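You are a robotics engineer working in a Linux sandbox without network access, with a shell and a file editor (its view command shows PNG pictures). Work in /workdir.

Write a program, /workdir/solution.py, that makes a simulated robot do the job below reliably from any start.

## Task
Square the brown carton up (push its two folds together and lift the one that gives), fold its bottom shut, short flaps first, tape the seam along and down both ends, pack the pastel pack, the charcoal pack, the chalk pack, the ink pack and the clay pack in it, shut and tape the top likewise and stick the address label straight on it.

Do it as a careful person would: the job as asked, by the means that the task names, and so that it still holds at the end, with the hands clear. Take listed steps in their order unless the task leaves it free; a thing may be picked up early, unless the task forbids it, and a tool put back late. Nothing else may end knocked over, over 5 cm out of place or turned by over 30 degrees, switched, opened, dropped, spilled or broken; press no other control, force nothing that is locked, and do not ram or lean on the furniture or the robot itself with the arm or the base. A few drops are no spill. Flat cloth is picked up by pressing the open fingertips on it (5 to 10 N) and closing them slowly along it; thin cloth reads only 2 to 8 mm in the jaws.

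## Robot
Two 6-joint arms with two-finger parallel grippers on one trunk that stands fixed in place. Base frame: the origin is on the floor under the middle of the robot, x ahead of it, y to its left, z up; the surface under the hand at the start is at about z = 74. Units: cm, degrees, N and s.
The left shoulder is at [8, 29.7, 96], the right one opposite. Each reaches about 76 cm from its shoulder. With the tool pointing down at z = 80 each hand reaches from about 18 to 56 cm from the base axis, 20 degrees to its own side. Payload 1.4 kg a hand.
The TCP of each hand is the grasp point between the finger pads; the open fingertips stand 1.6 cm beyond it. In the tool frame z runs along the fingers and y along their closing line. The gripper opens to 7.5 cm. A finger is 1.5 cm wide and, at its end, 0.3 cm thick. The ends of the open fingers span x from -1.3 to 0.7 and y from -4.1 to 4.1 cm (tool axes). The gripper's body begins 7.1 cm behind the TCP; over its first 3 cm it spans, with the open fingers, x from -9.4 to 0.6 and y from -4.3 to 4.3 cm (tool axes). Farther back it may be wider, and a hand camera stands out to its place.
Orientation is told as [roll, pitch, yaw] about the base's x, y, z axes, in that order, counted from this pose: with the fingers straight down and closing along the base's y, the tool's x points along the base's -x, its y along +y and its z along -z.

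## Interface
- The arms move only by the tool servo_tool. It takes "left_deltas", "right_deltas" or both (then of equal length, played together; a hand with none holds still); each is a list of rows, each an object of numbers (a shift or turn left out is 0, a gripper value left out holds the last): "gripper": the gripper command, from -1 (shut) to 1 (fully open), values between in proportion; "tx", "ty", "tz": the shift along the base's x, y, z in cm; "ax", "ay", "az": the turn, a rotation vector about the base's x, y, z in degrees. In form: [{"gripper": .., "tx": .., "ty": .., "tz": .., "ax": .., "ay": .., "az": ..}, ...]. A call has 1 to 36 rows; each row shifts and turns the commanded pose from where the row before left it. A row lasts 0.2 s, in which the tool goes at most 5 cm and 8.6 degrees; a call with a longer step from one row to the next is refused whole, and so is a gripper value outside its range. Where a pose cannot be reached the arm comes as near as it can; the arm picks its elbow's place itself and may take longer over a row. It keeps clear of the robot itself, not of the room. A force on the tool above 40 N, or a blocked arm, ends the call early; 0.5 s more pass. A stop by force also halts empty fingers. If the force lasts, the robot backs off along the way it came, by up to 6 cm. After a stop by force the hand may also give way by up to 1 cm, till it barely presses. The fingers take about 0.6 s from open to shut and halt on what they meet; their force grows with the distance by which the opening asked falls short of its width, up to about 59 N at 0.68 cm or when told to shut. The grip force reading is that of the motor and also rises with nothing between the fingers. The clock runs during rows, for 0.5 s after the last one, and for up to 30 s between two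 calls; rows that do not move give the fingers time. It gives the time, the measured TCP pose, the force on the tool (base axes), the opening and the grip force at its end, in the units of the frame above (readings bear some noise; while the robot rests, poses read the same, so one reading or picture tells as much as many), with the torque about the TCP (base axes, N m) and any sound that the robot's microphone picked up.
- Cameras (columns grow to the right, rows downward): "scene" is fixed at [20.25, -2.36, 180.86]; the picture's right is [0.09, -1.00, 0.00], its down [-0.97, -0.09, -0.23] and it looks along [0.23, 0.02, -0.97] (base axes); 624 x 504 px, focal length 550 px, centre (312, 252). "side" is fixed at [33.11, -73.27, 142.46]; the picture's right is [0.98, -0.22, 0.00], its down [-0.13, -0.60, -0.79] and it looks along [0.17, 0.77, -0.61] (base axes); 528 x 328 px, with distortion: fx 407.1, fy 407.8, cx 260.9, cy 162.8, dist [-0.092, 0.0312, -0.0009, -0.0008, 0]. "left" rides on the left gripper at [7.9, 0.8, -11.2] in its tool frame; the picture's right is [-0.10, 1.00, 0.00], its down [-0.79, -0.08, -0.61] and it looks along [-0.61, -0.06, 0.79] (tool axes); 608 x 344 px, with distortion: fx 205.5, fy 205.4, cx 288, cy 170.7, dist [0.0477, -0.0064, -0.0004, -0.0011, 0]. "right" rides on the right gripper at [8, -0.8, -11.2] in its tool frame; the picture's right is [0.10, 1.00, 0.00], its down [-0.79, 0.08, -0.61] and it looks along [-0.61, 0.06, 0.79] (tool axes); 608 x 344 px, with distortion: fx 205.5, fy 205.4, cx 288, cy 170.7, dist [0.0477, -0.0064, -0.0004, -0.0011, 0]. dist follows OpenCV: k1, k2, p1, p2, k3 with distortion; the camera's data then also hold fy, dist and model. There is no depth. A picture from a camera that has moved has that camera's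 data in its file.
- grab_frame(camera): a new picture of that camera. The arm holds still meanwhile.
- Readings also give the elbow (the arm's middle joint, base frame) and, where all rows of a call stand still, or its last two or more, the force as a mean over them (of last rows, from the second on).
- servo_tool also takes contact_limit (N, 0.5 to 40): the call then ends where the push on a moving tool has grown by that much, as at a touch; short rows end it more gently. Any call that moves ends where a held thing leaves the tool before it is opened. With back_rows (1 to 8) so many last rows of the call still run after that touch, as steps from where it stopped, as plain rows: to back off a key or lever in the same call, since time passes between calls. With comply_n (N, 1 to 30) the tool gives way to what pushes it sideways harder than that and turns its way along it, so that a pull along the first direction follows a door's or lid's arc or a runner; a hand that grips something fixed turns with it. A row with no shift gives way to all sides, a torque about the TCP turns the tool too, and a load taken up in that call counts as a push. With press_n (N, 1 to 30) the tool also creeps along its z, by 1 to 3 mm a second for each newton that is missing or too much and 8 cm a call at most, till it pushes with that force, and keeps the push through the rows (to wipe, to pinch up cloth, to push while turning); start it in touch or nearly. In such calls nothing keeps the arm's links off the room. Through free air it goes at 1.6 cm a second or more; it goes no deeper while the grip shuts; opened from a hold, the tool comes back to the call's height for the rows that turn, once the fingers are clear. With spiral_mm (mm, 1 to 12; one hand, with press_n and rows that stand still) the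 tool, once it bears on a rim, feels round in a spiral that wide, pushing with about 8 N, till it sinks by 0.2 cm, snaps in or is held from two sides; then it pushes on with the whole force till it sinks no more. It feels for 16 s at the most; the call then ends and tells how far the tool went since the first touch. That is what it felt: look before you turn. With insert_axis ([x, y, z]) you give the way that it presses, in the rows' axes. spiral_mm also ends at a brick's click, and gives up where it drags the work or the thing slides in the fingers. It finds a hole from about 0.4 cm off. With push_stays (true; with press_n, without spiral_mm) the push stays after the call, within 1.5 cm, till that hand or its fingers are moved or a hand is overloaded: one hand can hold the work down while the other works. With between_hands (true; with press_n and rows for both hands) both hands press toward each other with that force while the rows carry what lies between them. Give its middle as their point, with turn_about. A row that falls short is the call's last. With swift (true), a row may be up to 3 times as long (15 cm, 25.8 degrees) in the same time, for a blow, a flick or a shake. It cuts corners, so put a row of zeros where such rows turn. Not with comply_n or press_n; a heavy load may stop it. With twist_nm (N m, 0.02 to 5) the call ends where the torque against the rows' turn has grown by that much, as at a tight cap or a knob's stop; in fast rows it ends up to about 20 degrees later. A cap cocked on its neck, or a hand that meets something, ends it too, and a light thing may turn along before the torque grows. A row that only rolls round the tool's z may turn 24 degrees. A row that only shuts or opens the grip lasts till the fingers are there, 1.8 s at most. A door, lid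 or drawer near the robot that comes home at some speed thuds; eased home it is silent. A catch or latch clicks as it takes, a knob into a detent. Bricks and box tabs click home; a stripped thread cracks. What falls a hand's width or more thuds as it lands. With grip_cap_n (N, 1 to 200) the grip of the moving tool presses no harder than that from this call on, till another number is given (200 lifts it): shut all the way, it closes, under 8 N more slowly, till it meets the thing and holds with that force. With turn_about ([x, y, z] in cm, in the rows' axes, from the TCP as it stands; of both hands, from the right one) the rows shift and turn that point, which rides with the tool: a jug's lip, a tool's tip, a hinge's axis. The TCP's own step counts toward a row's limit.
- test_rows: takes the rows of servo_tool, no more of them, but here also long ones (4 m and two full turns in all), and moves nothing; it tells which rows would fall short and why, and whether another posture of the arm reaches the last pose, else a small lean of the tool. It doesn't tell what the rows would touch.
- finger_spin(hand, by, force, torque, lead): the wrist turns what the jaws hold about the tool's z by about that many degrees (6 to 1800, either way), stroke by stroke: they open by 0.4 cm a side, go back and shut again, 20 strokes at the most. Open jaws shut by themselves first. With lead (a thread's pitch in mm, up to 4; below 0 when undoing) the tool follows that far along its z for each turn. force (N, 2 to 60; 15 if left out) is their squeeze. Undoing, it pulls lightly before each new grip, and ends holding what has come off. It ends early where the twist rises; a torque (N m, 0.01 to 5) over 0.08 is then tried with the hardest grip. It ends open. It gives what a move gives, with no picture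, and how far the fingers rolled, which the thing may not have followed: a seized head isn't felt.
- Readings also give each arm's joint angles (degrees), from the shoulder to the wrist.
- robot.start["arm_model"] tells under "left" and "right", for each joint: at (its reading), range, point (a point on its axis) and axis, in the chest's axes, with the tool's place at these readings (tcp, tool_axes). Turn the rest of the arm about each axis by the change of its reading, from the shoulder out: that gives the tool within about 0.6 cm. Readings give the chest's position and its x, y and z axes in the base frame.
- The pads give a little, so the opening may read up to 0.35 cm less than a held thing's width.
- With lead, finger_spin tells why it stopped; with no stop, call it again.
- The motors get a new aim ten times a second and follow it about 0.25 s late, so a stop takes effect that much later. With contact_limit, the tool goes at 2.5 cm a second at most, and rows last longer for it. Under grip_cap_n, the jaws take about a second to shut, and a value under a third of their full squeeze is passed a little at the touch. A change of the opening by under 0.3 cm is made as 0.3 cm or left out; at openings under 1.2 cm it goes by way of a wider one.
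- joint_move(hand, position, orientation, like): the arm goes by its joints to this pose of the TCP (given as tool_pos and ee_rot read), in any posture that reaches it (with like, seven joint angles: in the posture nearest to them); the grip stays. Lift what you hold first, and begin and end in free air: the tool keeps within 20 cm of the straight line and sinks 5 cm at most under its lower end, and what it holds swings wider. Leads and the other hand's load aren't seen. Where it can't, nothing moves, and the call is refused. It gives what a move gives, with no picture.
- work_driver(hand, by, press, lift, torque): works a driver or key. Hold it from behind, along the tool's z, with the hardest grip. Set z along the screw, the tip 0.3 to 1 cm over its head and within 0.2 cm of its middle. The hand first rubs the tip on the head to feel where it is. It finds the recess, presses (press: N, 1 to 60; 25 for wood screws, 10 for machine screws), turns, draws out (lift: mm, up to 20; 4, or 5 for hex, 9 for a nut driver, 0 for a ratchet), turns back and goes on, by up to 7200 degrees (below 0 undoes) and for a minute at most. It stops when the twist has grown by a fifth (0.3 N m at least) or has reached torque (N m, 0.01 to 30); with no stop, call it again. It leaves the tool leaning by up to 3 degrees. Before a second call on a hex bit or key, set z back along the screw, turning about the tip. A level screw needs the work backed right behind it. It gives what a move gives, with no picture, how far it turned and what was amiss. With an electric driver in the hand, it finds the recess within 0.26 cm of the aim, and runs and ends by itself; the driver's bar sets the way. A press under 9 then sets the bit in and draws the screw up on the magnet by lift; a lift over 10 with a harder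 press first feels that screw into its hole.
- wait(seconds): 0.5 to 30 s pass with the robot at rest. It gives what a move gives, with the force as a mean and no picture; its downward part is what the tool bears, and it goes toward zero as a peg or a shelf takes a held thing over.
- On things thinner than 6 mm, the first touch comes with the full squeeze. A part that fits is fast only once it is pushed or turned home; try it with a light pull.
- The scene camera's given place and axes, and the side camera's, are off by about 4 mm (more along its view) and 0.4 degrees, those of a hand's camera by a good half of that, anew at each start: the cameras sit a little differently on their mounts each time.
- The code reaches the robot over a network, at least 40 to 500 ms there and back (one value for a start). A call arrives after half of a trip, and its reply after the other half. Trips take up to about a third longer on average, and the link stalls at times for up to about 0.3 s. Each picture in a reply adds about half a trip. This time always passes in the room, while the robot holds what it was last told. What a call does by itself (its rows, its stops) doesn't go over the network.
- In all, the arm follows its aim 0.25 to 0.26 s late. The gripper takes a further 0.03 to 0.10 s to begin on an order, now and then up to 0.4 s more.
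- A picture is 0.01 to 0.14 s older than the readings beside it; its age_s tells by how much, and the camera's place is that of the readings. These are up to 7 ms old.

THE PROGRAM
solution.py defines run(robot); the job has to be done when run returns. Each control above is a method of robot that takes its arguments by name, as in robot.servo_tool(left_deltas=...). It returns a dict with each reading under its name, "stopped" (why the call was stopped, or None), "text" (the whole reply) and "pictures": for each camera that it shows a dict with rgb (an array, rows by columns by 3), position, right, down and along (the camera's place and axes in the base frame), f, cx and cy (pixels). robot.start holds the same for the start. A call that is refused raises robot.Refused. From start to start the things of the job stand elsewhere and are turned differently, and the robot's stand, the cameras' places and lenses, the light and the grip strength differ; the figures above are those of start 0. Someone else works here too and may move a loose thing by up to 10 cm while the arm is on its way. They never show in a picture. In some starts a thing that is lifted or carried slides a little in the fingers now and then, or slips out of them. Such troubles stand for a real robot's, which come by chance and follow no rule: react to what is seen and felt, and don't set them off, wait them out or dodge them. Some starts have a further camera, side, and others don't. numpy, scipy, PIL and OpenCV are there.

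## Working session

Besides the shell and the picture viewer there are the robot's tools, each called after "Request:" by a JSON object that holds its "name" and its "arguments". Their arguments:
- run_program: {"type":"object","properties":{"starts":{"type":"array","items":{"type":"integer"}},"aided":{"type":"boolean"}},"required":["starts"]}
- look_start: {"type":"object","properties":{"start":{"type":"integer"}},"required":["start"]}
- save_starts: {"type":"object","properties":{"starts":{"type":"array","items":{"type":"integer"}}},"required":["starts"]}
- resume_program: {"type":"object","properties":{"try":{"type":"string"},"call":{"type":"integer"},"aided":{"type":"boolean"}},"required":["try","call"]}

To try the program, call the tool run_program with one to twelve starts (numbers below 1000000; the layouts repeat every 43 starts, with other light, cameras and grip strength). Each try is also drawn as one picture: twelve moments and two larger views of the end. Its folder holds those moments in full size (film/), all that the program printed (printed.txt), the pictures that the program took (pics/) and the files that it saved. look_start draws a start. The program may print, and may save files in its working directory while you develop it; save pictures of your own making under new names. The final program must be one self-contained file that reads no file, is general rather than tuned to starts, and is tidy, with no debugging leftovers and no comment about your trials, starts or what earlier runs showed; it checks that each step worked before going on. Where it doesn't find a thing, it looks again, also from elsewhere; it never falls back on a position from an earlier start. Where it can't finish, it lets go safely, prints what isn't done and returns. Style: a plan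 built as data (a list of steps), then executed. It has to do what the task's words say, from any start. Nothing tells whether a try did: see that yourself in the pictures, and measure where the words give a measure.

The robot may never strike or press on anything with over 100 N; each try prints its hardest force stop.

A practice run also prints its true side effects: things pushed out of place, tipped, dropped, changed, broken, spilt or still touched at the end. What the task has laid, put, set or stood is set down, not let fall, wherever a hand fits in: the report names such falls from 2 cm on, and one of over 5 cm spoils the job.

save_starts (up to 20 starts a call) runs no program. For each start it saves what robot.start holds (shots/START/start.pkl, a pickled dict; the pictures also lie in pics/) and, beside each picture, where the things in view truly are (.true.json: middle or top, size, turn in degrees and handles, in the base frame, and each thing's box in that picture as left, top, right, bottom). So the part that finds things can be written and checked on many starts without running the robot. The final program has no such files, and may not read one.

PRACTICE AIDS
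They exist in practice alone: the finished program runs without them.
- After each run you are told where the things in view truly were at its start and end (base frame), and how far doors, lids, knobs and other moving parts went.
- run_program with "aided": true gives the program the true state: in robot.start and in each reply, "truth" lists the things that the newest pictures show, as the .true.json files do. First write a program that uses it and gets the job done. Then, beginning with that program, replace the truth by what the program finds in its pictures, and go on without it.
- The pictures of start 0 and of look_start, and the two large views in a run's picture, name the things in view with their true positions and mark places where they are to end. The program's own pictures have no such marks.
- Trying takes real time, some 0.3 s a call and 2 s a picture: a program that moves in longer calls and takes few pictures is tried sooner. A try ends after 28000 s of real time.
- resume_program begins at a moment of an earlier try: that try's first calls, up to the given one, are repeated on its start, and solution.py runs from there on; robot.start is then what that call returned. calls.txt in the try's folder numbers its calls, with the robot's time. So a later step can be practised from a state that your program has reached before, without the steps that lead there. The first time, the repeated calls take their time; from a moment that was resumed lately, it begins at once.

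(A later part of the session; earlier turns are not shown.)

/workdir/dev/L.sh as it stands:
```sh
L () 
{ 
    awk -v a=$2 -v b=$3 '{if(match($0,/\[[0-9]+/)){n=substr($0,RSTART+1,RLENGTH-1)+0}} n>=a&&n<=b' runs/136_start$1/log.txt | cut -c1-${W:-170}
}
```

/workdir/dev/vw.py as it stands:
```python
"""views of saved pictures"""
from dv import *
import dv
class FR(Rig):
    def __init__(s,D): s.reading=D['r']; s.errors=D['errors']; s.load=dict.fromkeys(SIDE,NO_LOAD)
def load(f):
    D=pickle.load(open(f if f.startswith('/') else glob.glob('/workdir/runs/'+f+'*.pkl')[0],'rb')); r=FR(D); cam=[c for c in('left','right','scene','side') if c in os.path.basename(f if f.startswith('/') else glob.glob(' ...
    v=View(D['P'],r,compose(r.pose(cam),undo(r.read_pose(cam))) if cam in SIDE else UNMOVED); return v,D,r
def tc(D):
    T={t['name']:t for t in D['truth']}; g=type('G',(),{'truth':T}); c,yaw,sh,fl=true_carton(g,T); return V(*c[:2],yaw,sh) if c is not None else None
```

```bash
cd /workdir; for s in 7 37 52 60 30 43 48 55 57 78; do echo "--- $s"; grep -E "stowed|berth|seized|TROUBLE" runs/136_start$s/log.txt | cut -c1-150; done; cat dev/pk.py | head -50
```

```text
--- 7
[446 t802] seized pastel [341.2, 0, 0] 5.6 0.2 | s 24.3 b -5.8 z [74.0, 76.4] yaw 71 tilt 0
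[456 t821] stowed pastel 1.2 [-1.   0.8  3.5] | s 0.8 b 3.3 z [74.6, 78.1] yaw -1 tilt 9
[463 t832] berth pastel [0.4 2.4] | s 1.0 b 2.5 z [74.4, 77.4] yaw 3 tilt 4
[483 t879] seized charcoal [453.8, 0, 0] 3.9 0.0 | s 33.4 b 10.2 z [74.0, 76.2] yaw 3 tilt 0
[493 t901] stowed charcoal 2.7 [-5.6  4.9  7.2] | s 0.2 b -1.4 z [76.8, 80.0] yaw 0 tilt 8
TROUBLE [494] Failed pack:216 > stow:200
[515 t952] seized charcoal [451.7, 0, 0] 3.9 0.1 | s 31.7 b 12.1 z [74.0, 76.2] yaw -1 tilt 0
[525 t974] stowed charcoal 2.6 [0.  0.4 9.2] | s 0.6 b -1.3 z [76.7, 79.9] yaw 0 tilt 8
TROUBLE [526] Failed pack:216 > stow:200
[547 t1025] seized charcoal [450.2, 0, 0] 3.9 0.1 | s 30.7 b 13.4 z [74.0, 76.2] yaw -4 tilt 0
[557 t1047] stowed charcoal 2.5 [ 2.4 -3.2 15.2] | s 0.3 b -1.3 z [76.9, 79.8] yaw 0 tilt 7
TROUBLE [558] Failed pack:216 > stow:200
--- 37
[449 t706] seized pastel [305.2, 0, 0] 5.6 0.2 | s 27.2 b -9.4 z [74.0, 76.4] yaw 34 tilt 0
[459 t722] stowed pastel 0.7 [-2.2 -0.9  4.3] | s -0.0 b 3.4 z [75.1, 78.5] yaw -1 tilt 10
[466 t731] berth pastel [0.6 2.3] | s 0.4 b 2.3 z [75.1, 77.6] yaw 0 tilt 0
[490 t776] seized charcoal [18.7, 0, 0] 3.9 -0.8 | s 34.2 b -8.7 z [74.0, 76.2] yaw -74 tilt 0
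[500 t793] stowed charcoal 0.5 [-0.6 -0.2  2.4] | s -0.3 b -3.3 z [75.1, 77.8] yaw 0 tilt 6
[507 t803] berth charcoal [-0.1 -3.4] | s -0.4 b -3.5 z [75.0, 77.2] yaw 0 tilt 0
[520 t820] seized chalk [247.0, 10, 0] 5.2 -0.0 | s 18.8 b 10.1 z [74.0, 76.8] yaw -24 tilt 0
[530 t837] stowed chalk 0.2 [0.8 1.  2.9] | s -0.1 b -3.0 z [77.5, 81.5] yaw -90 tilt 8
[537 t845] berth chalk [ 0.1 -3.3] | s -0.1 b -3.1 z [77.0, 80.1] yaw -90 tilt 2
[552 t867] seized ink [318.0, -5, 0] 4.1 0 | s 36.3 b 2.6 z [74.0, 78.0] yaw 48 tilt 0
[562 t883] stowed ink 2.0 [-2.6  0.9  8. ] | s -0.5 b 5.2 z [80.0, 84.8] yaw 0 tilt 12
TROUBLE [563] Failed pack:216 > stow:200
[584 t920] seized ink [320.6, 0, 0] 4.1 0 | s 35.9 b 0.4 z [74.0, 78.0] yaw 51 tilt 0
[594 t936] stowed ink 2.0 [-2.8 -1.1  7.7] | s -0.6 b 5.1 z [79.9, 84.7] yaw 0 tilt 12
TROUBLE [595] Failed pack:216 > stow:200
[615 t973] seized ink [320.3, 0, 0] 4.1 0 | s 35.7 b -1.6 z [74.0, 78.0] yaw 51 tilt 0
[625 t990] stowed ink 2.8 [-2.8 -1.4 16.2] | s -0.2 b 5.2 z [79.9, 84.4] yaw 0 tilt 8
TROUBLE [626] Failed pack:216 > stow:200
--- 52
[431 t596] seized pastel [379.4, 0, 0] 5.6 -0.2 | s 27.8 b -10.3 z [74.0, 76.4] yaw -65 tilt 0
[441 t611] stowed pastel 0.6 [-2.1  0.   4.4] | s 0.7 b 3.4 z [74.7, 78.1] yaw 0 tilt 11
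[448 t619] berth pastel [0.6 2.7] | s 0.8 b 2.6 z [74.7, 77.1] yaw 1 tilt 0
[472 t652] seized charcoal [379.4, 0, 5] 4.0 -0.1 | s 34.9 b -15.5 z [74.0, 76.2] yaw -66 tilt 0
[482 t668] stowed charcoal 0.5 [-0.3  0.1  2. ] | s -0.1 b -3.0 z [74.8, 77.9] yaw 0 tilt 11
[489 t676] berth charcoal [-0.1 -3.3] | s -0.1 b -3.2 z [74.7, 76.9] yaw 0 tilt 0
[504 t693] seized chalk [336.4, 0, 0] 5.2 -0.4 | s 31.2 b 0.1 z [74.0, 76.8] yaw 71 tilt 0
[514 t707] stowed chalk 0.6 [ 3.5 -0.9 18.5] | s -1.5 b -3.3 z [76.8, 81.0] yaw -89 tilt 8
[521 t714] berth chalk [-1.3 -3.6] | s -1.4 b -3.2 z [76.8, 79.9] yaw -90 tilt 2
[548 t751] seized ink [349.8, 10, 0] 4.2 0.5 | s 28.5 b 13.7 z [74.0, 78.0] yaw 83 tilt 0
[558 t765] stowed ink 0.2 [ 0.2 -3.4  8.5] | s 0.7 b 4.4 z [76.8, 81.8] yaw -2 tilt 10
[565 t773] berth ink [0.4 4.2] | s 0.6 b 4.0 z [76.8, 81.1] yaw -1 tilt 3
[604 t831] seized clay [244.0, 15, 0] 4.5 -0.1 | s 18.3 b 11.7 z [74.0, 76.4] yaw -24 tilt 0
[617 t849] stowed clay 2.7 [-0.7  5.6 19.4] | s -0.5 b -0.6 z [83.0, 85.6] yaw -87 tilt 2
TROUBLE [618] Failed pack:216 > stow:200
[639 t888] seized clay [242.5, 10, 0] 4.5 -0.2 | s 18.5 b 12.6 z [74.0, 76.4] yaw -27 tilt 0
[652 t907] stowed clay 2.8 [-2.4  4.7 21. ] | s -0.2 b -1.6 z [82.8, 85.6] yaw -89 tilt 3
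TROUBLE [653] Failed pack:216 > stow:200
[674 t944] seized clay [242.9, 10, 0] 4.5 -0.2 | s 18.7 b 12.4 z [74.0, 76.4] yaw -27 tilt 0
[687 t963] stowed clay 2.8 [-1.8  6.1 18.5] | s -0.4 b -0.7 z [82.9, 85.9] yaw -86 tilt 4
TROUBLE [688] Failed pack:216 > stow:200
--- 60
[445 t714] seized pastel [65.9, 0, 0] 5.6 -0.1 | s 30.1 b -0.2 z [74.0, 76.4] yaw -26 tilt 0
[455 t732] stowed pastel 0.6 [-0.3 -1.1  3.3] | s -0.2 b 3.4 z [75.0, 78.5] yaw -1 tilt 11
[462 t740] berth pastel [0.3 2.6] | s 0.0 b 2.5 z [75.0, 77.5] yaw 1 tilt 0
[477 t769] seized charcoal [261.1, -5, 0] 3.9 -0.2 | s 33.1 b -11.4 z [74.0, 76.2] yaw -11 tilt 0
[487 t786] stowed charcoal 0.4 [-0.4 -0.6  4.4] | s 0.2 b -3.8 z [74.7, 78.0] yaw 3 tilt 9
[494 t794] berth charcoal [-0.1 -3.6] | s 0.1 b -3.8 z [74.8, 77.0] yaw 3 tilt 0
[521 t838] seized chalk [402.3, -10, -10] 5.5 -0.3 | s 19.0 b 13.5 z [74.0, 76.8] yaw -46 tilt 0
[533 t858] stowed chalk 0.4 [1.1 1.4 3.9] | s 0.7 b -3.2 z [76.9, 80.1] yaw 88 tilt 3
[540 t866] berth chalk [ 0.8 -3. ] | s 0.7 b -3.2 z [76.9, 80.0] yaw 88 tilt 2
[553 t885] seized ink [107.6, 0, 0] 4.2 0.3 | s 33.9 b 9.5 z [74.0, 78.0] yaw 19 tilt 0
[563 t904] stowed ink 1.8 [-3.8  1.6  7.4] | s 0.1 b 5.2 z [80.0, 84.8] yaw 0 tilt 11
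[570 t913] berth ink [ 1.  -0.9] | s 0.5 b -1.3 z [79.8, 84.0] yaw 3 tilt 2
[580 t927] seized clay [401.4, 10, 0] 4.4 0.1 | s 35.7 b 14.8 z [74.0, 76.4] yaw -47 tilt 0
[590 t943] stowed clay 2.8 [ 2.1  1.9 23.2] | s 0.3 b -2.6 z [83.5, 86.3] yaw -90 tilt 3
TROUBLE [591] Failed pack:216 > stow:200
[611 t983] seized clay [401.0, 10, 0] 4.4 -0.2 | s 36.0 b 14.5 z [74.0, 76.4] yaw -48 tilt 0
[621 t999] stowed clay 2.8 [ 3.2  1.7 22.2] | s 0.4 b -2.5 z [83.5, 86.3] yaw -90 tilt 3
TROUBLE [622] Failed pack:216 > stow:200
[643 t1041] seized clay [399.4, 15, 0] 4.4 0.6 | s 36.2 b 14.5 z [74.0, 76.4] yaw -49 tilt 0
[653 t1057] stowed clay 2.7 [ 2.2  2.4 24.5] | s 0.3 b -3.6 z [83.4, 86.2] yaw 89 tilt 3
TROUBLE [654] Failed pack:216 > stow:200
--- 30
[469 t715] seized pastel [421.4, -5, -5] 5.7 0.0 | s 14.9 b 15.1 z [74.0, 76.4] yaw -28 tilt 0
[479 t732] stowed pastel 0.7 [-0.1 -0.3  3.4] | s -0.3 b 3.3 z [75.3, 78.8] yaw -2 tilt 12
[486 t740] berth pastel None | s -0.1 b 2.4 z [75.3, 77.8] yaw 0 tilt 0
[498 t756] seized charcoal [263.4, 0, 0] 3.9 -0.5 | s 28.9 b -10.5 z [74.0, 76.2] yaw -10 tilt 0
[508 t771] stowed charcoal 0.6 [-0.7  0.6  3.4] | s -0.1 b -3.3 z [75.2, 78.1] yaw 0 tilt 8
[515 t780] berth charcoal None | s -0.0 b -3.4 z [75.2, 77.4] yaw 0 tilt 0
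[527 t794] seized chalk [349.7, 0, 0] 5.2 -0.4 | s 20.6 b 5.3 z [74.0, 76.8] yaw 76 tilt 0
[537 t808] stowed chalk 0.4 [1.6 0.9 3.1] | s 0.0 b -3.1 z [78.3, 81.2] yaw 89 tilt 1
[544 t816] berth chalk [0.1 0.4] | s -0.1 b -3.1 z [77.2, 80.3] yaw 89 tilt 2
[566 t848] seized ink [45.2, 15, 0] 4.1 -0.2 | s 35.9 b 1.5 z [74.0, 78.0] yaw -50 tilt 0
[576 t864] stowed ink 0.0 [-4.6  1.6  3.4] | s -0.4 b 4.1 z [77.1, 81.7] yaw 0 tilt 8
[583 t873] berth ink [-0.2  3.9] | s -0.4 b 3.8 z [77.1, 81.1] yaw 0 tilt 0
[606 t902] seized clay [6.0, 10, 0] 4.4 0 | s 35.2 b 17.4 z [74.0, 76.4] yaw -90 tilt 0
[616 t916] stowed clay 0.8 [-0.9  0.6  2.5] | s -0.4 b -3.6 z [79.9, 83.4] yaw -90 tilt 9
[623 t923] berth clay [-0.4 -2. ] | s -0.4 b -3.8 z [79.7, 82.3] yaw -90 tilt 2
--- 43
[433 t661] seized pastel [274.1, 0, 0] 5.6 -0.3 | s 22.0 b -1.2 z [74.0, 76.4] yaw 6 tilt 0
[443 t678] stowed pastel 0.6 [-2.2  0.   3.6] | s 0.3 b 3.3 z [75.2, 78.7] yaw 0 tilt 9
[450 t688] berth pastel None | s 0.5 b 2.5 z [75.2, 77.8] yaw 0 tilt 1
[464 t709] seized charcoal [-7.4, 0, 0] 3.9 0.1 | s 33.2 b 0.8 z [74.0, 76.2] yaw 83 tilt 0
[474 t725] stowed charcoal 0.8 [-0.1  0.   2.1] | s 0.3 b -3.0 z [75.4, 78.3] yaw 0 tilt 6
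[481 t733] berth charcoal [ 0.3 -2.7] | s 0.2 b -3.0 z [75.1, 77.4] yaw 1 tilt 1
[492 t747] seized chalk [346.9, 5, 0] 5.2 0.2 | s 28.6 b 14.9 z [74.0, 76.8] yaw 75 tilt 0
[502 t762] stowed chalk 0.4 [ 5.   2.5 19. ] | s -0.5 b -3.3 z [78.2, 81.4] yaw -89 tilt 3
[509 t771] berth chalk [-0.5 -3.6] | s -0.6 b -3.4 z [77.0, 79.8] yaw -90 tilt 0
[536 t808] seized ink [-15.0, 15, 0] 4.1 0 | s 28.1 b 18.5 z [74.0, 78.0] yaw 73 tilt 0
[546 t823] stowed ink 1.0 [-2.3 -0.4  1.6] | s 0.5 b 4.1 z [77.2, 83.2] yaw 0 tilt 17
[553 t831] berth ink [1.  3.6] | s 0.9 b 3.7 z [77.1, 81.1] yaw 5 tilt 0
[577 t864] seized clay [348.5, 10, 0] 4.5 0.7 | s 16.1 b 14.0 z [74.0, 76.4] yaw 75 tilt 0
[587 t878] stowed clay -0.3 [ 2.5 -0.8 11.6] | s -0.3 b -3.9 z [79.6, 82.2] yaw -90 tilt 2
[594 t887] berth clay [-1.4 -4.1] | s -1.4 b -4.0 z [79.7, 82.1] yaw 88 tilt 0
--- 48
[446 t626] seized pastel [279.5, 5, 0] 5.6 0.1 | s 21.2 b -9.0 z [74.0, 76.4] yaw 11 tilt 0
[456 t641] stowed pastel 0.8 [-3.7  2.4  4.6] | s 0.4 b 3.3 z [74.8, 78.6] yaw 0 tilt 10
[463 t649] berth pastel [0.4 2.9] | s 0.5 b 2.9 z [74.8, 77.2] yaw 1 tilt 0
[473 t660] seized charcoal [264.0, 0, 0] 3.9 0 | s 23.3 b -1.6 z [74.0, 76.2] yaw -7 tilt 0
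[483 t675] stowed charcoal 0.9 [-0.4  0.8  1.8] | s -0.4 b -2.5 z [75.2, 78.3] yaw -3 tilt 7
[490 t681] berth charcoal None | s -0.4 b -2.5 z [74.7, 76.9] yaw -2 tilt 0
[502 t693] seized chalk [378.8, 10, 0] 5.2 0.6 | s 28.2 b 16.3 z [74.0, 76.8] yaw -76 tilt 0
[512 t708] stowed chalk 0.8 [0.4 1.1 5.1] | s -0.1 b -3.1 z [76.7, 80.9] yaw -90 tilt 9
[519 t715] berth chalk [-1.3 -2.2] | s -0.1 b -3.2 z [76.9, 79.7] yaw -89 tilt 0
[530 t728] seized ink [319.6, 15, 5] 4.2 0 | s 9.9 b 19.8 z [74.0, 78.0] yaw 43 tilt 0
[540 t742] stowed ink 0.5 [-0.8 -0.4  4. ] | s 0.4 b 4.3 z [77.1, 81.9] yaw 0 tilt 10
[547 t749] berth ink [0.5 3.6] | s 0.7 b 3.7 z [77.1, 81.1] yaw 2 tilt 0
[560 t762] seized clay [369.8, 10, 0] 4.4 -0.0 | s 18.5 b 15.9 z [74.0, 76.4] yaw -87 tilt 0
[570 t776] stowed clay 0.1 [0.6 1.1 3.6] | s 0.4 b -3.7 z [79.7, 83.2] yaw -89 tilt 9
[577 t783] berth clay [-0.8 -2.4] | s 0.4 b -3.8 z [79.7, 82.1] yaw -89 tilt 0
--- 55
[418 t588] seized pastel [462.1, 0, 0] 5.6 0.3 | s 23.7 b 14.1 z [74.0, 76.4] yaw 15 tilt 0
[430 t607] stowed pastel 0.7 [-1.5 -0.3  3.9] | s 0.0 b 3.3 z [74.9, 78.6] yaw 0 tilt 11
[437 t615] berth pastel [0.  2.4] | s 0.4 b 2.2 z [74.9, 77.5] yaw 0 tilt 1
[452 t639] seized charcoal [39.1, 0, 0] 3.9 -0.5 | s 26.3 b -2.9 z [74.0, 76.2] yaw -49 tilt 0
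[462 t654] stowed charcoal 0.1 [ 0.4 -1.4  1.9] | s 0.1 b -3.7 z [74.8, 77.6] yaw 2 tilt 8
[469 t661] berth charcoal [ 0.3 -3.8] | s 0.1 b -3.6 z [74.7, 77.0] yaw 2 tilt 0
[494 t693] seized chalk [20.8, 5, -10] 5.5 0.2 | s 16.0 b 13.7 z [74.0, 76.8] yaw -67 tilt 0
[504 t706] stowed chalk 0.5 [0.3 1.1 3. ] | s 0.0 b -3.0 z [77.1, 80.8] yaw -88 tilt 9
[511 t714] berth chalk [ 0.1 -3.1] | s 0.1 b -2.9 z [76.9, 80.0] yaw -89 tilt 2
[536 t748] seized ink [456.6, 0, 0] 4.2 0.1 | s 23.4 b 14.9 z [74.0, 78.0] yaw 6 tilt 0
[546 t765] stowed ink -0.2 [-1.6 -1.3  1.4] | s 0.3 b 4.1 z [77.4, 82.0] yaw -1 tilt 9
[553 t771] berth ink [0.  4.2] | s 0.3 b 4.0 z [77.1, 81.1] yaw 0 tilt 0
TROUBLE [574] Failed pack:216 > seize:132
TROUBLE [599] Failed pack:216 > seize:132
[617 t935] seized clay [66.4, 10, 0] 4.4 0.3 | s 32.6 b 15.0 z [74.0, 76.4] yaw -26 tilt 0
[627 t947] stowed clay -0.2 [ 4.1  1.2 12.9] | s 0.3 b -3.9 z [79.6, 82.3] yaw -90 tilt 2
[634 t954] berth clay [ 0.1 -3.7] | s 0.1 b -3.9 z [79.7, 82.3] yaw -90 tilt 2
--- 57
[437 t646] seized pastel [445.9, 0, 0] 5.6 0.1 | s 34.7 b 2.8 z [74.0, 76.4] yaw -3 tilt 0
[447 t664] stowed pastel 1.6 [-3.4 -0.8  8.6] | s -0.3 b 3.7 z [74.7, 78.1] yaw 0 tilt 10
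[454 t673] berth pastel [-0.3  3.6] | s -0.3 b 3.6 z [74.7, 77.1] yaw 0 tilt 0
[466 t695] seized charcoal [80.9, 15, 5] 4.0 -0.9 | s 37.3 b -10.4 z [74.0, 76.2] yaw -11 tilt 0
[476 t713] stowed charcoal 1.0 [-0.9  1.8  3.8] | s -0.2 b -3.4 z [74.7, 79.5] yaw -1 tilt 14
[483 t721] berth charcoal [ 0.4 -3.3] | s -0.0 b -3.3 z [74.7, 76.9] yaw -2 tilt 0
[494 t735] seized chalk [252.4, 0, 0] 5.2 -0.2 | s 24.2 b 11.7 z [74.0, 76.8] yaw -20 tilt 0
[504 t751] stowed chalk 0.4 [0.7 0.3 3.1] | s -0.4 b -3.3 z [77.7, 80.7] yaw -90 tilt 1
[511 t759] berth chalk [ 0.  -3.6] | s -0.3 b -3.4 z [76.9, 79.9] yaw 89 tilt 2
[535 t794] seized ink [106.3, 10, -5] 4.3 -0.5 | s 34.4 b 20.2 z [74.0, 78.0] yaw 12 tilt 0
[545 t812] stowed ink 1.2 [-1.  -0.7  0.8] | s -0.5 b 4.2 z [78.4, 83.0] yaw 0 tilt 9
[552 t821] berth ink [-0.2  3.9] | s -0.4 b 4.1 z [77.1, 81.1] yaw 1 tilt 0
[574 t851] seized clay [346.6, 10, 0] 4.4 0.5 | s 14.4 b 15.4 z [74.0, 76.4] yaw 71 tilt 0
[584 t866] stowed clay 0.9 [0.2 0.5 2.7] | s -0.4 b -3.7 z [79.7, 82.8] yaw -89 tilt 6
[591 t874] berth clay [-0.3 -3.8] | s -0.4 b -3.8 z [79.7, 82.1] yaw -90 tilt 0
TROUBLE [888] Failed check_tape:304
--- 78
[455 t652] seized pastel [247.6, 0, 0] 5.6 -0.2 | s 22.9 b -0.0 z [74.0, 76.4] yaw -21 tilt 0
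[465 t666] stowed pastel 1.4 [-1.7 -0.2  6.1] | s 0.0 b 3.5 z [75.7, 79.1] yaw 0 tilt 10
[472 t673] berth pastel [-5.2  3.8] | s 0.1 b 2.4 z [75.8, 78.2] yaw 0 tilt 0
[484 t691] seized charcoal [-2.5, 0, 0] 3.9 0 | s 34.6 b -11.4 z [74.0, 76.2] yaw 88 tilt 0
[494 t707] stowed charcoal 0.7 [0.5 0.8 1.9] | s 0.1 b -3.3 z [75.7, 78.4] yaw 0 tilt 6
[501 t713] berth charcoal None | s 0.0 b -3.3 z [75.7, 77.9] yaw 0 tilt 0
[514 t729] seized chalk [336.0, 15, 0] 5.2 0.0 | s 27.8 b 15.7 z [74.0, 76.8] yaw 66 tilt 0
[524 t743] stowed chalk 0.4 [1.4 1.4 4.1] | s 0.2 b -3.3 z [77.1, 80.2] yaw -89 tilt 2
[531 t750] berth chalk [-0.4 -2.7] | s 0.2 b -3.3 z [77.2, 80.3] yaw -89 tilt 2
[546 t769] seized ink [340.6, -5, 5] 4.2 0.8 | s 38.5 b 2.4 z [74.0, 78.0] yaw 71 tilt 0
[556 t783] stowed ink 0.8 [-3.4  0.5  5.5] | s -0.6 b 4.4 z [78.1, 82.8] yaw 0 tilt 10
[563 t791] berth ink None | s -0.5 b 4.1 z [77.1, 81.1] yaw 2 tilt 0
[587 t822] seized clay [353.3, 15, 0] 4.4 0.4 | s 16.4 b 14.8 z [74.0, 76.4] yaw 84 tilt 0
[597 t835] stowed clay 0.9 [2.7 0.3 5.6] | s 0.9 b -3.8 z [79.9, 84.0] yaw -90 tilt 14
[604 t841] berth clay [ 0.7 -3. ] | s 0.7 b -3.9 z [79.7, 82.3] yaw 89 tilt 2
"""find_pack on all near pictures of runs: error against truth"""
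from vw import *
import dv
def one(f):
    v,D,r=load(f); st=int(f.split('_s')[-1][:2]); 
    if not 14<=st<=18: return
    name=list(PACKS)[st-14]; T={t['name']:t for t in D['truth'] or []}.get(name+' pack')
    if T is None or T['foot_top_z'][0]>74.3: return
    t=V(*T['centre'][:2],T['yaw']+90); p=dv.find_pack(v,name,around(D['places'][name],15))
    return f[14:-9],name,D['r']['left_width'],None if p is None else V(*(p-t)[:2],wrap(p[2]-t[2],180)).round(1)
if __name__=='__main__':
    for run in sys.argv[1:]:
        for f in sorted(glob.glob('/workdir/runs/%s*/p*_s1[4-8]_left.pkl'%run)):
            o=one(f)
            if o: print(*o)
```

```bash
cd /workdir; cat parts/p9_plan.py; ls runs/136_start7 | head -80; ls runs/136_start7 | wc -l
```

```text
# ---------------------------------------------------------------- the label

LABEL_YAW, LABEL_ASIDE = 80, 2.8


def label_pose(edge, yaw, depth, pitch, skew):
    """The pose that holds a label so deep from the middle of its near edge, with the hand skewed in the label's plane."""
    ahead = turn(Z, yaw) @ X
    rotation = frame(cos(pitch) * ahead - sin(pitch) * Z, -Z) @ turn(Z, 90) @ turn(Y, skew)
    return placing(0.8 * Z, edge + (depth - 0.8) * ahead, rotation)


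def feeder_pose(place, depth, skew):
    return label_pose(on(place, (-LABEL[0] / 2, 0, 0), LABEL_Z), place[2], depth, 28, skew)


def choose_skew(job):
    """The hand's skew that leaves the arm the most room, at the feeder and over the carton."""
    def mark(skew):
        joints, gap = job.room("right", [feeder_pose(job.places["label"], depth, skew) for depth in (-2, 1.7)], 4.5, ("feeder",))
        over_lid = label_pose(on(job.places["carton"], (-LABEL[0] / 2, 0, 2), UPRIGHT), LABEL_YAW, 1.7, 30, skew)
        return min(joints, margin("right", over_lid), 12) + 3 * min(gap, 2) - 0.1 * abs(skew)

    return max(range(-35, 36, 5), key=mark)


def take_label(job):
    """Draws the label off its feeder by the end that stands over."""
    steer(job, LABEL_YAW, 1.8)
    job.find("label")
    for _ in range(3):
        place, job.skew = job.places["label"], choose_skew(job)
        before, at = (feeder_pose(place, depth, job.skew) for depth in (-2, 1.7))
        job.travel("right", before, width=4.5, hold=1)
        if not job.moved("label"):
            break
    job.settle("right", before[0])
    job.shift("right", at[0] - before[0], speed=1, hold=1)
    job.settle("right", at[0])
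    job.grip("right", 0, grip_cap_n=200)
    job.hold("right", "label", np.array([(x, 0, z, 1.5) for x in (-2.5, 2.5) for z in (3, 7, 10)]))
    job.line("right", shifted(at, 9 * (Z - axes(place)[0])), speed=1, hold=1)
    dbg(job, "label taken", job.skew, job.width("right"), "label")


def over_label(place, s, up, b=0):
    return placing(TIP, on(place, (s, b, up), UPRIGHT + LID), leaning(-60, 40))


def dab(job, place, s, b=0):
    """Presses a spot of the label with the left hand's fingertips."""
    pose = over_label(place, s, 0, b)
    job.line("left", over_label(place, s, 1.8, b), speed=1.5)
    job.line("left", pose, pushing("left", pose, TIP, -8 * Z), speed=1, hold=3)


def lay_label(job):
    """Lays the label along the lid, pins its free end and draws the right hand's fingers from under the other."""
    def held(s, up):
        return label_pose(on(place, (s, 0, up + 0.3), UPRIGHT + LID), place[2], 1.7, 30, job.skew)

    job.find("carton")
    for _ in range(3):
        carton = job.places["carton"]
        place = vec(*on(carton, (0, LABEL_ASIDE, 0))[:2], carton[2])
        job.travel("right", held(-3.5, 10), hold=1)
        if not job.moved("carton"):
            break
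    job.settle("right", held(-3.5, 10)[0])
    job.line("right", held(-3.5, 6.5), held(-5.2, 3.5), held(-5.7, 1.2), speed=1, hold=1)
    job.settle("right", held(-5.7, 1.2)[0], 0.3, 1)
    job.hold("right", None)
    view = job.view()
    seen = find_label(view, UPRIGHT + LID + 0.6, place)
    dbg(job, "label down", seen, place, "label")
    if seen is None and find_label(view, LABEL_Z, job.places["label"]) is not None:
        raise Failed("the label stayed on its feeder", back=1)
    if seen is not None and 4 < abs(wrap(seen[2] - place[2], 180)) < 25:
        place[2] -= wrap(seen[2] - place[2], 180)
        job.line("right", held(-5.7, 1.2), speed=1, spin=2, hold=1)
    job.travel("left", over_label(place, 4, 4), width=0, hold=1)
    dab(job, place, 4)
    job.line("right", held(-5.7, 1.8), width=1.6, hold=3)
    job.line("right", held(-8.5, 2.2), speed=0.6)
    job.line("right", held(-12.5, 3), held(-16, 6), speed=1.5)
    job.line("left", over_label(place, 4, 0), over_label(place, 4, 6))


def find_laid_label(job):
    job.park(*SIDE)
    carton = job.find("carton")
    for view in job.views("carton"):
        place = find_label(view, UPRIGHT + LID, carton)
        dbg(job, "label seen", place, carton, "label")
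        if place is not None:
            return vec(place[0], place[1], carton[2] + wrap(place[2] - carton[2], 180))
    raise Failed("the label is not to be seen on the lid")


def press_label(job):
    """Presses the label down all over, from its pinned end on, and looks whether it lies straight."""
    place = find_laid_label(job)
    job.travel("left", over_label(place, 2.5, 4), width=0, hold=1)
    for s, b in ((2.2, 0), (0, 0), (-2.2, 0), (-4.5, 0), (-4.5, 2.4), (0, 2.4), (4.5, 2.4), (4.5, -2.4), (0, -2.4), (-4.5, -2.4)):
        dab(job, place, s, b)
        job.line("left", over_label(place, s, 1.8, b))
    job.shift("left", 6 * Z)
    if abs(find_laid_label(job)[2] - job.places["carton"][2]) > 8:
        raise Failed("the label is askew")


# ---------------------------------------------------------------- the plan

PLAN = [
    ("look round", survey),
    *[(f"learn where the {hand} hand is", calibrate, hand) for hand in SIDE],
    ("clear the work place", clear_work_place),
    ("lay the gun ready", turn_gun),
    ("make room at the carton's left fold", clear_left_fold),
    ("square the carton up", square),
    ("stand it bottom up", stand_up),
    *[(f"fold the bottom's {name} short flap", fold_short, name) for name in ("right", "left")],
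    *[(f"fold the bottom's {name} long flap", fold_long, name) for name in ("far", "near")],
    ("tape the bottom", tape),
    ("check the bottom's tape", check_tape, 90),
    ("turn it over", turn_over),
    *[(f"pack the {name} pack", pack, name) for name in PACKS],
    *[(f"fold the top's {name} short flap", fold_short, name) for name in ("right", "left")],
    *[(f"fold the top's {name} long flap", fold_long, name) for name in ("far", "near")],
    ("tape the top", tape),
    ("check the top's tape", check_tape, LABEL_YAW),
    ("take the label", take_label),
    ("lay the label on", lay_label),
    ("press the label down", press_label),
    ("put the gun back", return_gun),
]


def let_go(job):
    """Eases every push, puts down what the hands carry, and draws them back."""
    job.follow({hand: [job.pose(hand)] for hand in SIDE}, speed=1.5, may_stop=True)
    job.anchors.clear()
    job.adrift.update(SIDE)
    for hand in SIDE:
        if job.width(hand) < 1 and job.held[hand] != "label":
            job.hold(hand, None)
        if job.width(hand) > 0.1 and not job.held[hand]:
            job.grip(hand, min(job.width(hand) + 2, OPEN))
        if norm(job.aim[hand][0] - PARKED[hand][0]) > 3:
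            job.line(hand, backed(job.aim[hand], 3), shifted(backed(job.aim[hand], 4), 5 * Z), speed=2, may_stop=True)
    if job.held["right"] == "gun":
        put_gun(job, job.places["gun rest"])
    if job.held["left"]:
        put_pack_back(job)
    job.park(*SIDE)


def attempt(job, words, step, *arguments):
    """Runs a step. Where it goes wrong, it tells the trouble."""
    try:
        step(job, *arguments)
    except Exception as trouble:
        dbg(job, "trouble")
        print(f"Could not {words}: {trouble}")
        return trouble
    return None


def execute(job, number=0):
    """Goes through the plan, with three tries for each step. Tells what is not done."""
    tries, undone = [0] * len(PLAN), []
    while number < len(PLAN):
        dbg(job, "step", number)
        trouble = attempt(job, *PLAN[number])
        if trouble is None:
            dbg(job, "done", number)
            number += 1
            continue
        for _ in range(2):
            if attempt(job, "let go", let_go) is None:
                break
        tries[number] += 1
        if tries[number] < 3:
            number -= getattr(trouble, "back", 0)
        else:
            last = number + 1 if PLAN[number][1] in (check_tape, return_gun) else len(PLAN) - ("gun home" in job.places)
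            undone += [words for words, *_ in PLAN[number:last]]
            number = last
    return undone


def run(robot):
    undone = execute(Job(robot))
    print("Not done: " + "; ".join(undone) if undone else "The carton is packed, taped and labelled.")
calls.txt
ck_00.pkl
ck_01.pkl
ck_02.pkl
ck_03.pkl
ck_04.pkl
ck_05.pkl
ck_06.pkl
ck_07.pkl
ck_08.pkl
ck_09.pkl
ck_10.pkl
ck_11.pkl
ck_12.pkl
ck_13.pkl
ck_14.pkl
ck_15.pkl
ck_29.pkl
film
film.png
log.txt
p001_s00_scene.pkl
p001_s00_scene.png
p002_s01_left.pkl
p002_s01_left.png
p003_s01_left.pkl
p003_s01_left.png
p004_s01_left.pkl
p004_s01_left.png
p005_s01_left.pkl
p005_s01_left.png
p006_s01_left.pkl
p006_s01_left.png
p007_s01_left.pkl
p007_s01_left.png
p008_s01_left.pkl
p008_s01_left.png
p009_s01_left.pkl
p009_s01_left.png
p010_s01_scene.pkl
p010_s01_scene.png
p011_s02_right.pkl
p011_s02_right.png
p012_s02_right.pkl
p012_s02_right.png
p013_s02_right.pkl
p013_s02_right.png
p014_s02_right.pkl
p014_s02_right.png
p015_s02_right.pkl
p015_s02_right.png
p016_s02_right.pkl
p016_s02_right.png
p017_s02_right.pkl
p017_s02_right.png
p018_s02_right.pkl
p018_s02_right.png
p019_s02_scene.pkl
p019_s02_scene.png
p020_s04_scene.pkl
p020_s04_scene.png
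p021_s04_right.pkl
p021_s04_right.png
p022_s06_scene.pkl
p022_s06_scene.png
p023_s06_scene.pkl
p023_s06_scene.png
p024_s06_scene.pkl
p024_s06_scene.png
p025_s06_scene.pkl
p025_s06_scene.png
p026_s07_scene.pkl
p026_s07_scene.png
p027_s07_scene.pkl
p027_s07_scene.png
p028_s08_scene.pkl
p028_s08_scene.png
p029_s08_scene.pkl
p029_s08_scene.png
p030_s10_scene.pkl
216
```

```bash
cd /workdir; . dev/L.sh; L 55 553 620; echo; grep -n "TROUBLE" runs/136_start3/log.txt; L 3 470 640 | head -90; grep -h "seek carton" runs/136_start*/log.txt | grep -v "b[0-9]" | awk '{$1="";$2="";print}' | sed 's/.*shear//' | sort | uniq -c | sort -rn | head
```

```text
[553 t771] berth ink [0.  4.2] | s 0.3 b 4.0 z [77.1, 81.1] yaw 0 tilt 0
CHECKPOINT 18 call 553 t 771.9
===== 19 pack the clay pack
[554 t771] seek carton [41.1  2.8 94.1 91.3] err [-0.2  0.3  1.1] shear 87 bb90 fb90 rb90
[555 t771] seek clay [54.2 36.3 66.7] err [-0.1  0.4 -0.3]
[557 t777] seek near clay [54.1 36.1 66.6] err [-0.2  0.2 -0.4]
   route left [557] clearance [2.  3.6 3.6 3.6 3.6 3.6 3.6 3.6 3.6 2.  1.2]
[559 t784] seek near clay [54.4 36.7 66.8] err [ 0.1  0.8 -0.2]
[562 t794] seek near clay [54.  36.1 67.3] err [-0.3  0.2  0.3]
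[564 t800] seek near clay [54.4 36.7 66.9] err [ 0.1  0.8 -0.1]
   route left [564] clearance [1.2 2.  3.6 3.7 3.7 3.7 3.7 3.7 3.6 2.6 1.6]
[566 t808] seek near clay [54.1 36.  66.9] err [-0.2  0.1 -0.1]
[568 t815] seek near clay [54.3 36.7 66.3] err [ 0.   0.8 -0.7]
[570 t822] seek near clay [54.1 36.  67. ] err [-0.2  0.1  0. ]
[572 t830] seek near clay [54.3 36.7 66.7] err [ 0.   0.8 -0.3]
[574 t837] seek near clay [54.2 36.1 66.9] err [-0.1  0.2 -0.1]
TROUBLE [574] Failed pack:216 > seize:132
Could not pack the clay pack: the clay pack cannot be reached
===== 19 pack the clay pack
[580 t847] seek carton [41.1  2.7 94.1 91.4] err [-0.1  0.2  1.1] shear 87 fb90 rb90
[581 t847] seek clay [54.2 36.3 66.5] err [-0.1  0.4 -0.5]
[583 t854] seek near clay [54.1 36.  67.1] err [-0.2  0.1  0.1]
[585 t861] seek near clay [54.4 36.7 65.9] err [ 0.1  0.8 -1.1]
[587 t867] seek near clay [54.1 36.  67.3] err [-0.2  0.1  0.3]
[589 t874] seek near clay [54.4 36.7 66.6] err [ 0.1  0.8 -0.4]
[591 t881] seek near clay [54.1 36.  66.9] err [-0.2  0.1 -0.1]
[593 t888] seek near clay [54.4 36.7 66.8] err [ 0.1  0.8 -0.2]
[595 t895] seek near clay [54.1 36.  66.7] err [-0.2  0.1 -0.3]
[597 t902] seek near clay [54.4 36.6 66.3] err [ 0.1  0.7 -0.7]
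[599 t909] seek near clay [54.  36.1 66.8] err [-0.3  0.2 -0.2]
TROUBLE [599] Failed pack:216 > seize:132
Could not pack the clay pack: the clay pack cannot be reached
===== 19 pack the clay pack
[605 t919] seek carton [41.1  2.7 94.5 91.9] err [-0.1  0.2  1.5] shear 87 fb90 rb90
[606 t919] seek clay [54.2 36.3 66.6] err [-0.1  0.4 -0.4]
[608 t925] seek near clay [54.1 36.  66.4] err [-0.2  0.1 -0.6]
[617 t935] seized clay [66.4, 10, 0] 4.4 0.3 | s 32.6 b 15.0 z [74.0, 76.4] yaw -26 tilt 0
   route left [618] clearance [1.  3.4 3.6 3.6 3.6 3.6 3.6 3.6 2.7 1.7 0.7]
[620 t940] seek carton [41.2  2.8 93.8 92.5] err [-0.   0.3  0.8] shear 87 fb90

247:TROUBLE [461] Failed pack:216 > seize:136 > shift:279 > line:276 > follow:273 > play:238
261:TROUBLE [481] Failed pack:216 > seize:136 > shift:279 > line:276 > follow:273 > play:238
273:TROUBLE [496] Failed pack:216 > seize:136 > shift:279 > line:276 > follow:273 > play:238
[470 t907] seek near charcoal [ 25.3  34.7 297.5] err [ 0.2  0.6 -0.5]
   !! [471] ["left hand out of reach, approached as far as the arm can: row 2 (row 2: the arm would meet the robot's body; short by 0.6 cm and 1.0 degrees)"]
   !! [473] ["left hand out of reach, approached as far as the arm can: row 1 (row 1: the arm would meet the robot's body; short by 0.5 cm and 0.0 degrees)"]
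   !! [475] ["left hand out of reach, approached as far as the arm can: row 1 (row 1: the arm would meet the robot's body; short by 0.5 cm and 0.0 degrees)"]
   !! [477] ["left hand out of reach, approached as far as the arm can: row 1 (row 1: the arm would meet the robot's body; short by 0.6 cm and 0.0 degrees)"]
   !! [478] ["left hand out of reach, approached as far as the arm can: row 1 (row 1: the arm would meet the robot's body; short by 0.6 cm and 0.0 degrees)"]
   !! [479] ["left hand out of reach, approached as far as the arm can: row 1 (row 1: the arm would meet the robot's body; short by 0.5 cm and 0.0 degrees)"]
   !! [480] ["left hand out of reach, approached as far as the arm can: row 1 (row 1: the arm would meet the robot's body; short by 0.5 cm and 0.0 degrees)"]
   !! [481] ["left hand out of reach, approached as far as the arm can: row 1 (row 1: the arm would meet the robot's body; short by 0.6 cm and 0.0 degrees)"]
TROUBLE [481] Failed pack:216 > seize:136 > shift:279 > line:276 > follow:273 > play:238
Could not pack the charcoal pack: the move was stopped: out of reach
[484 t927] STRAYED left [ 0.6 -0.2  3. ] [-0.5 -1.  -0. ] 
===== 16 pack the charcoal pack
[487 t935] seek carton [43.5  0.  87.7 89.8] 
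[488 t935] seek charcoal [ 25.8  34.1 297.8] err [ 0.7  0.  -0.2]
[490 t945] seek near charcoal [ 25.4  34.7 297.1] err [ 0.3  0.6 -0.9]
   !! [492] ["left hand out of reach, approached as far as the arm can: row 1 (row 1: the arm would meet the robot's body; short by 0.5 cm and 0.0 degrees)"]
   !! [493] ["left hand out of reach, approached as far as the arm can: row 1 (row 1: the arm would meet the robot's body; short by 0.5 cm and 0.0 degrees)"]
   !! [494] ["left hand out of reach, approached as far as the arm can: row 1 (row 1: the arm would meet the robot's body; short by 0.6 cm and 0.0 degrees)"]
   !! [495] ["left hand out of reach, approached as far as the arm can: row 1 (row 1: the arm would meet the robot's body; short by 0.5 cm and 0.0 degrees)"]
   !! [496] ["left hand out of reach, approached as far as the arm can: row 1 (row 1: the arm would meet the robot's body; short by 0.5 cm and 0.0 degrees)"]
TROUBLE [496] Failed pack:216 > seize:136 > shift:279 > line:276 > follow:273 > play:238
Could not pack the charcoal pack: the move was stopped: out of reach
===== 29 put the gun back
[502 t966] seek gun [ 26.5 -48.5  53.7] err [ 0.2 -0.9  0.7]
[505 t974] seek gun [ 26.4 -48.6  53.5] err [ 0.1 -1.   0.5]
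[510 t981] gun taken 2.2 | c [42.7  0.7 79.2] yaw 88 shear 90 fb90
[512 t984] lifted | handle [ 0.5  0.8 -0. ] centre-handle [ 9.3  1.8 -0.2]
[519 t999] seek gun [ 26.1 -32.7   3.1] err [ 0.3 -0.7  0.1]
CHECKPOINT 29 call 519 t 999.2
UNDONE ['pack the charcoal pack', 'pack the chalk pack', 'pack the ink pack', 'pack the clay pack', "fold the top's right short flap", "fold the top's left short flap", "
     27  90
      9  91
      2  87 bt53 ft53 lt94 rt91
      1  89 bt53 ft53 lt92 rt93
      1  89 bt53 ft53 lt90 rt94
      1  88 bt53 ft53 lt98 rt98
      1   seek carton [45.6 0.2 89.1 90. ]
      1   seek carton [43.5 0. 87.7 89.8]
      1   seek carton [43.5 0. 87.6 89.7]
      1   seek carton [43.2 1.2 92.9 88.4]
```

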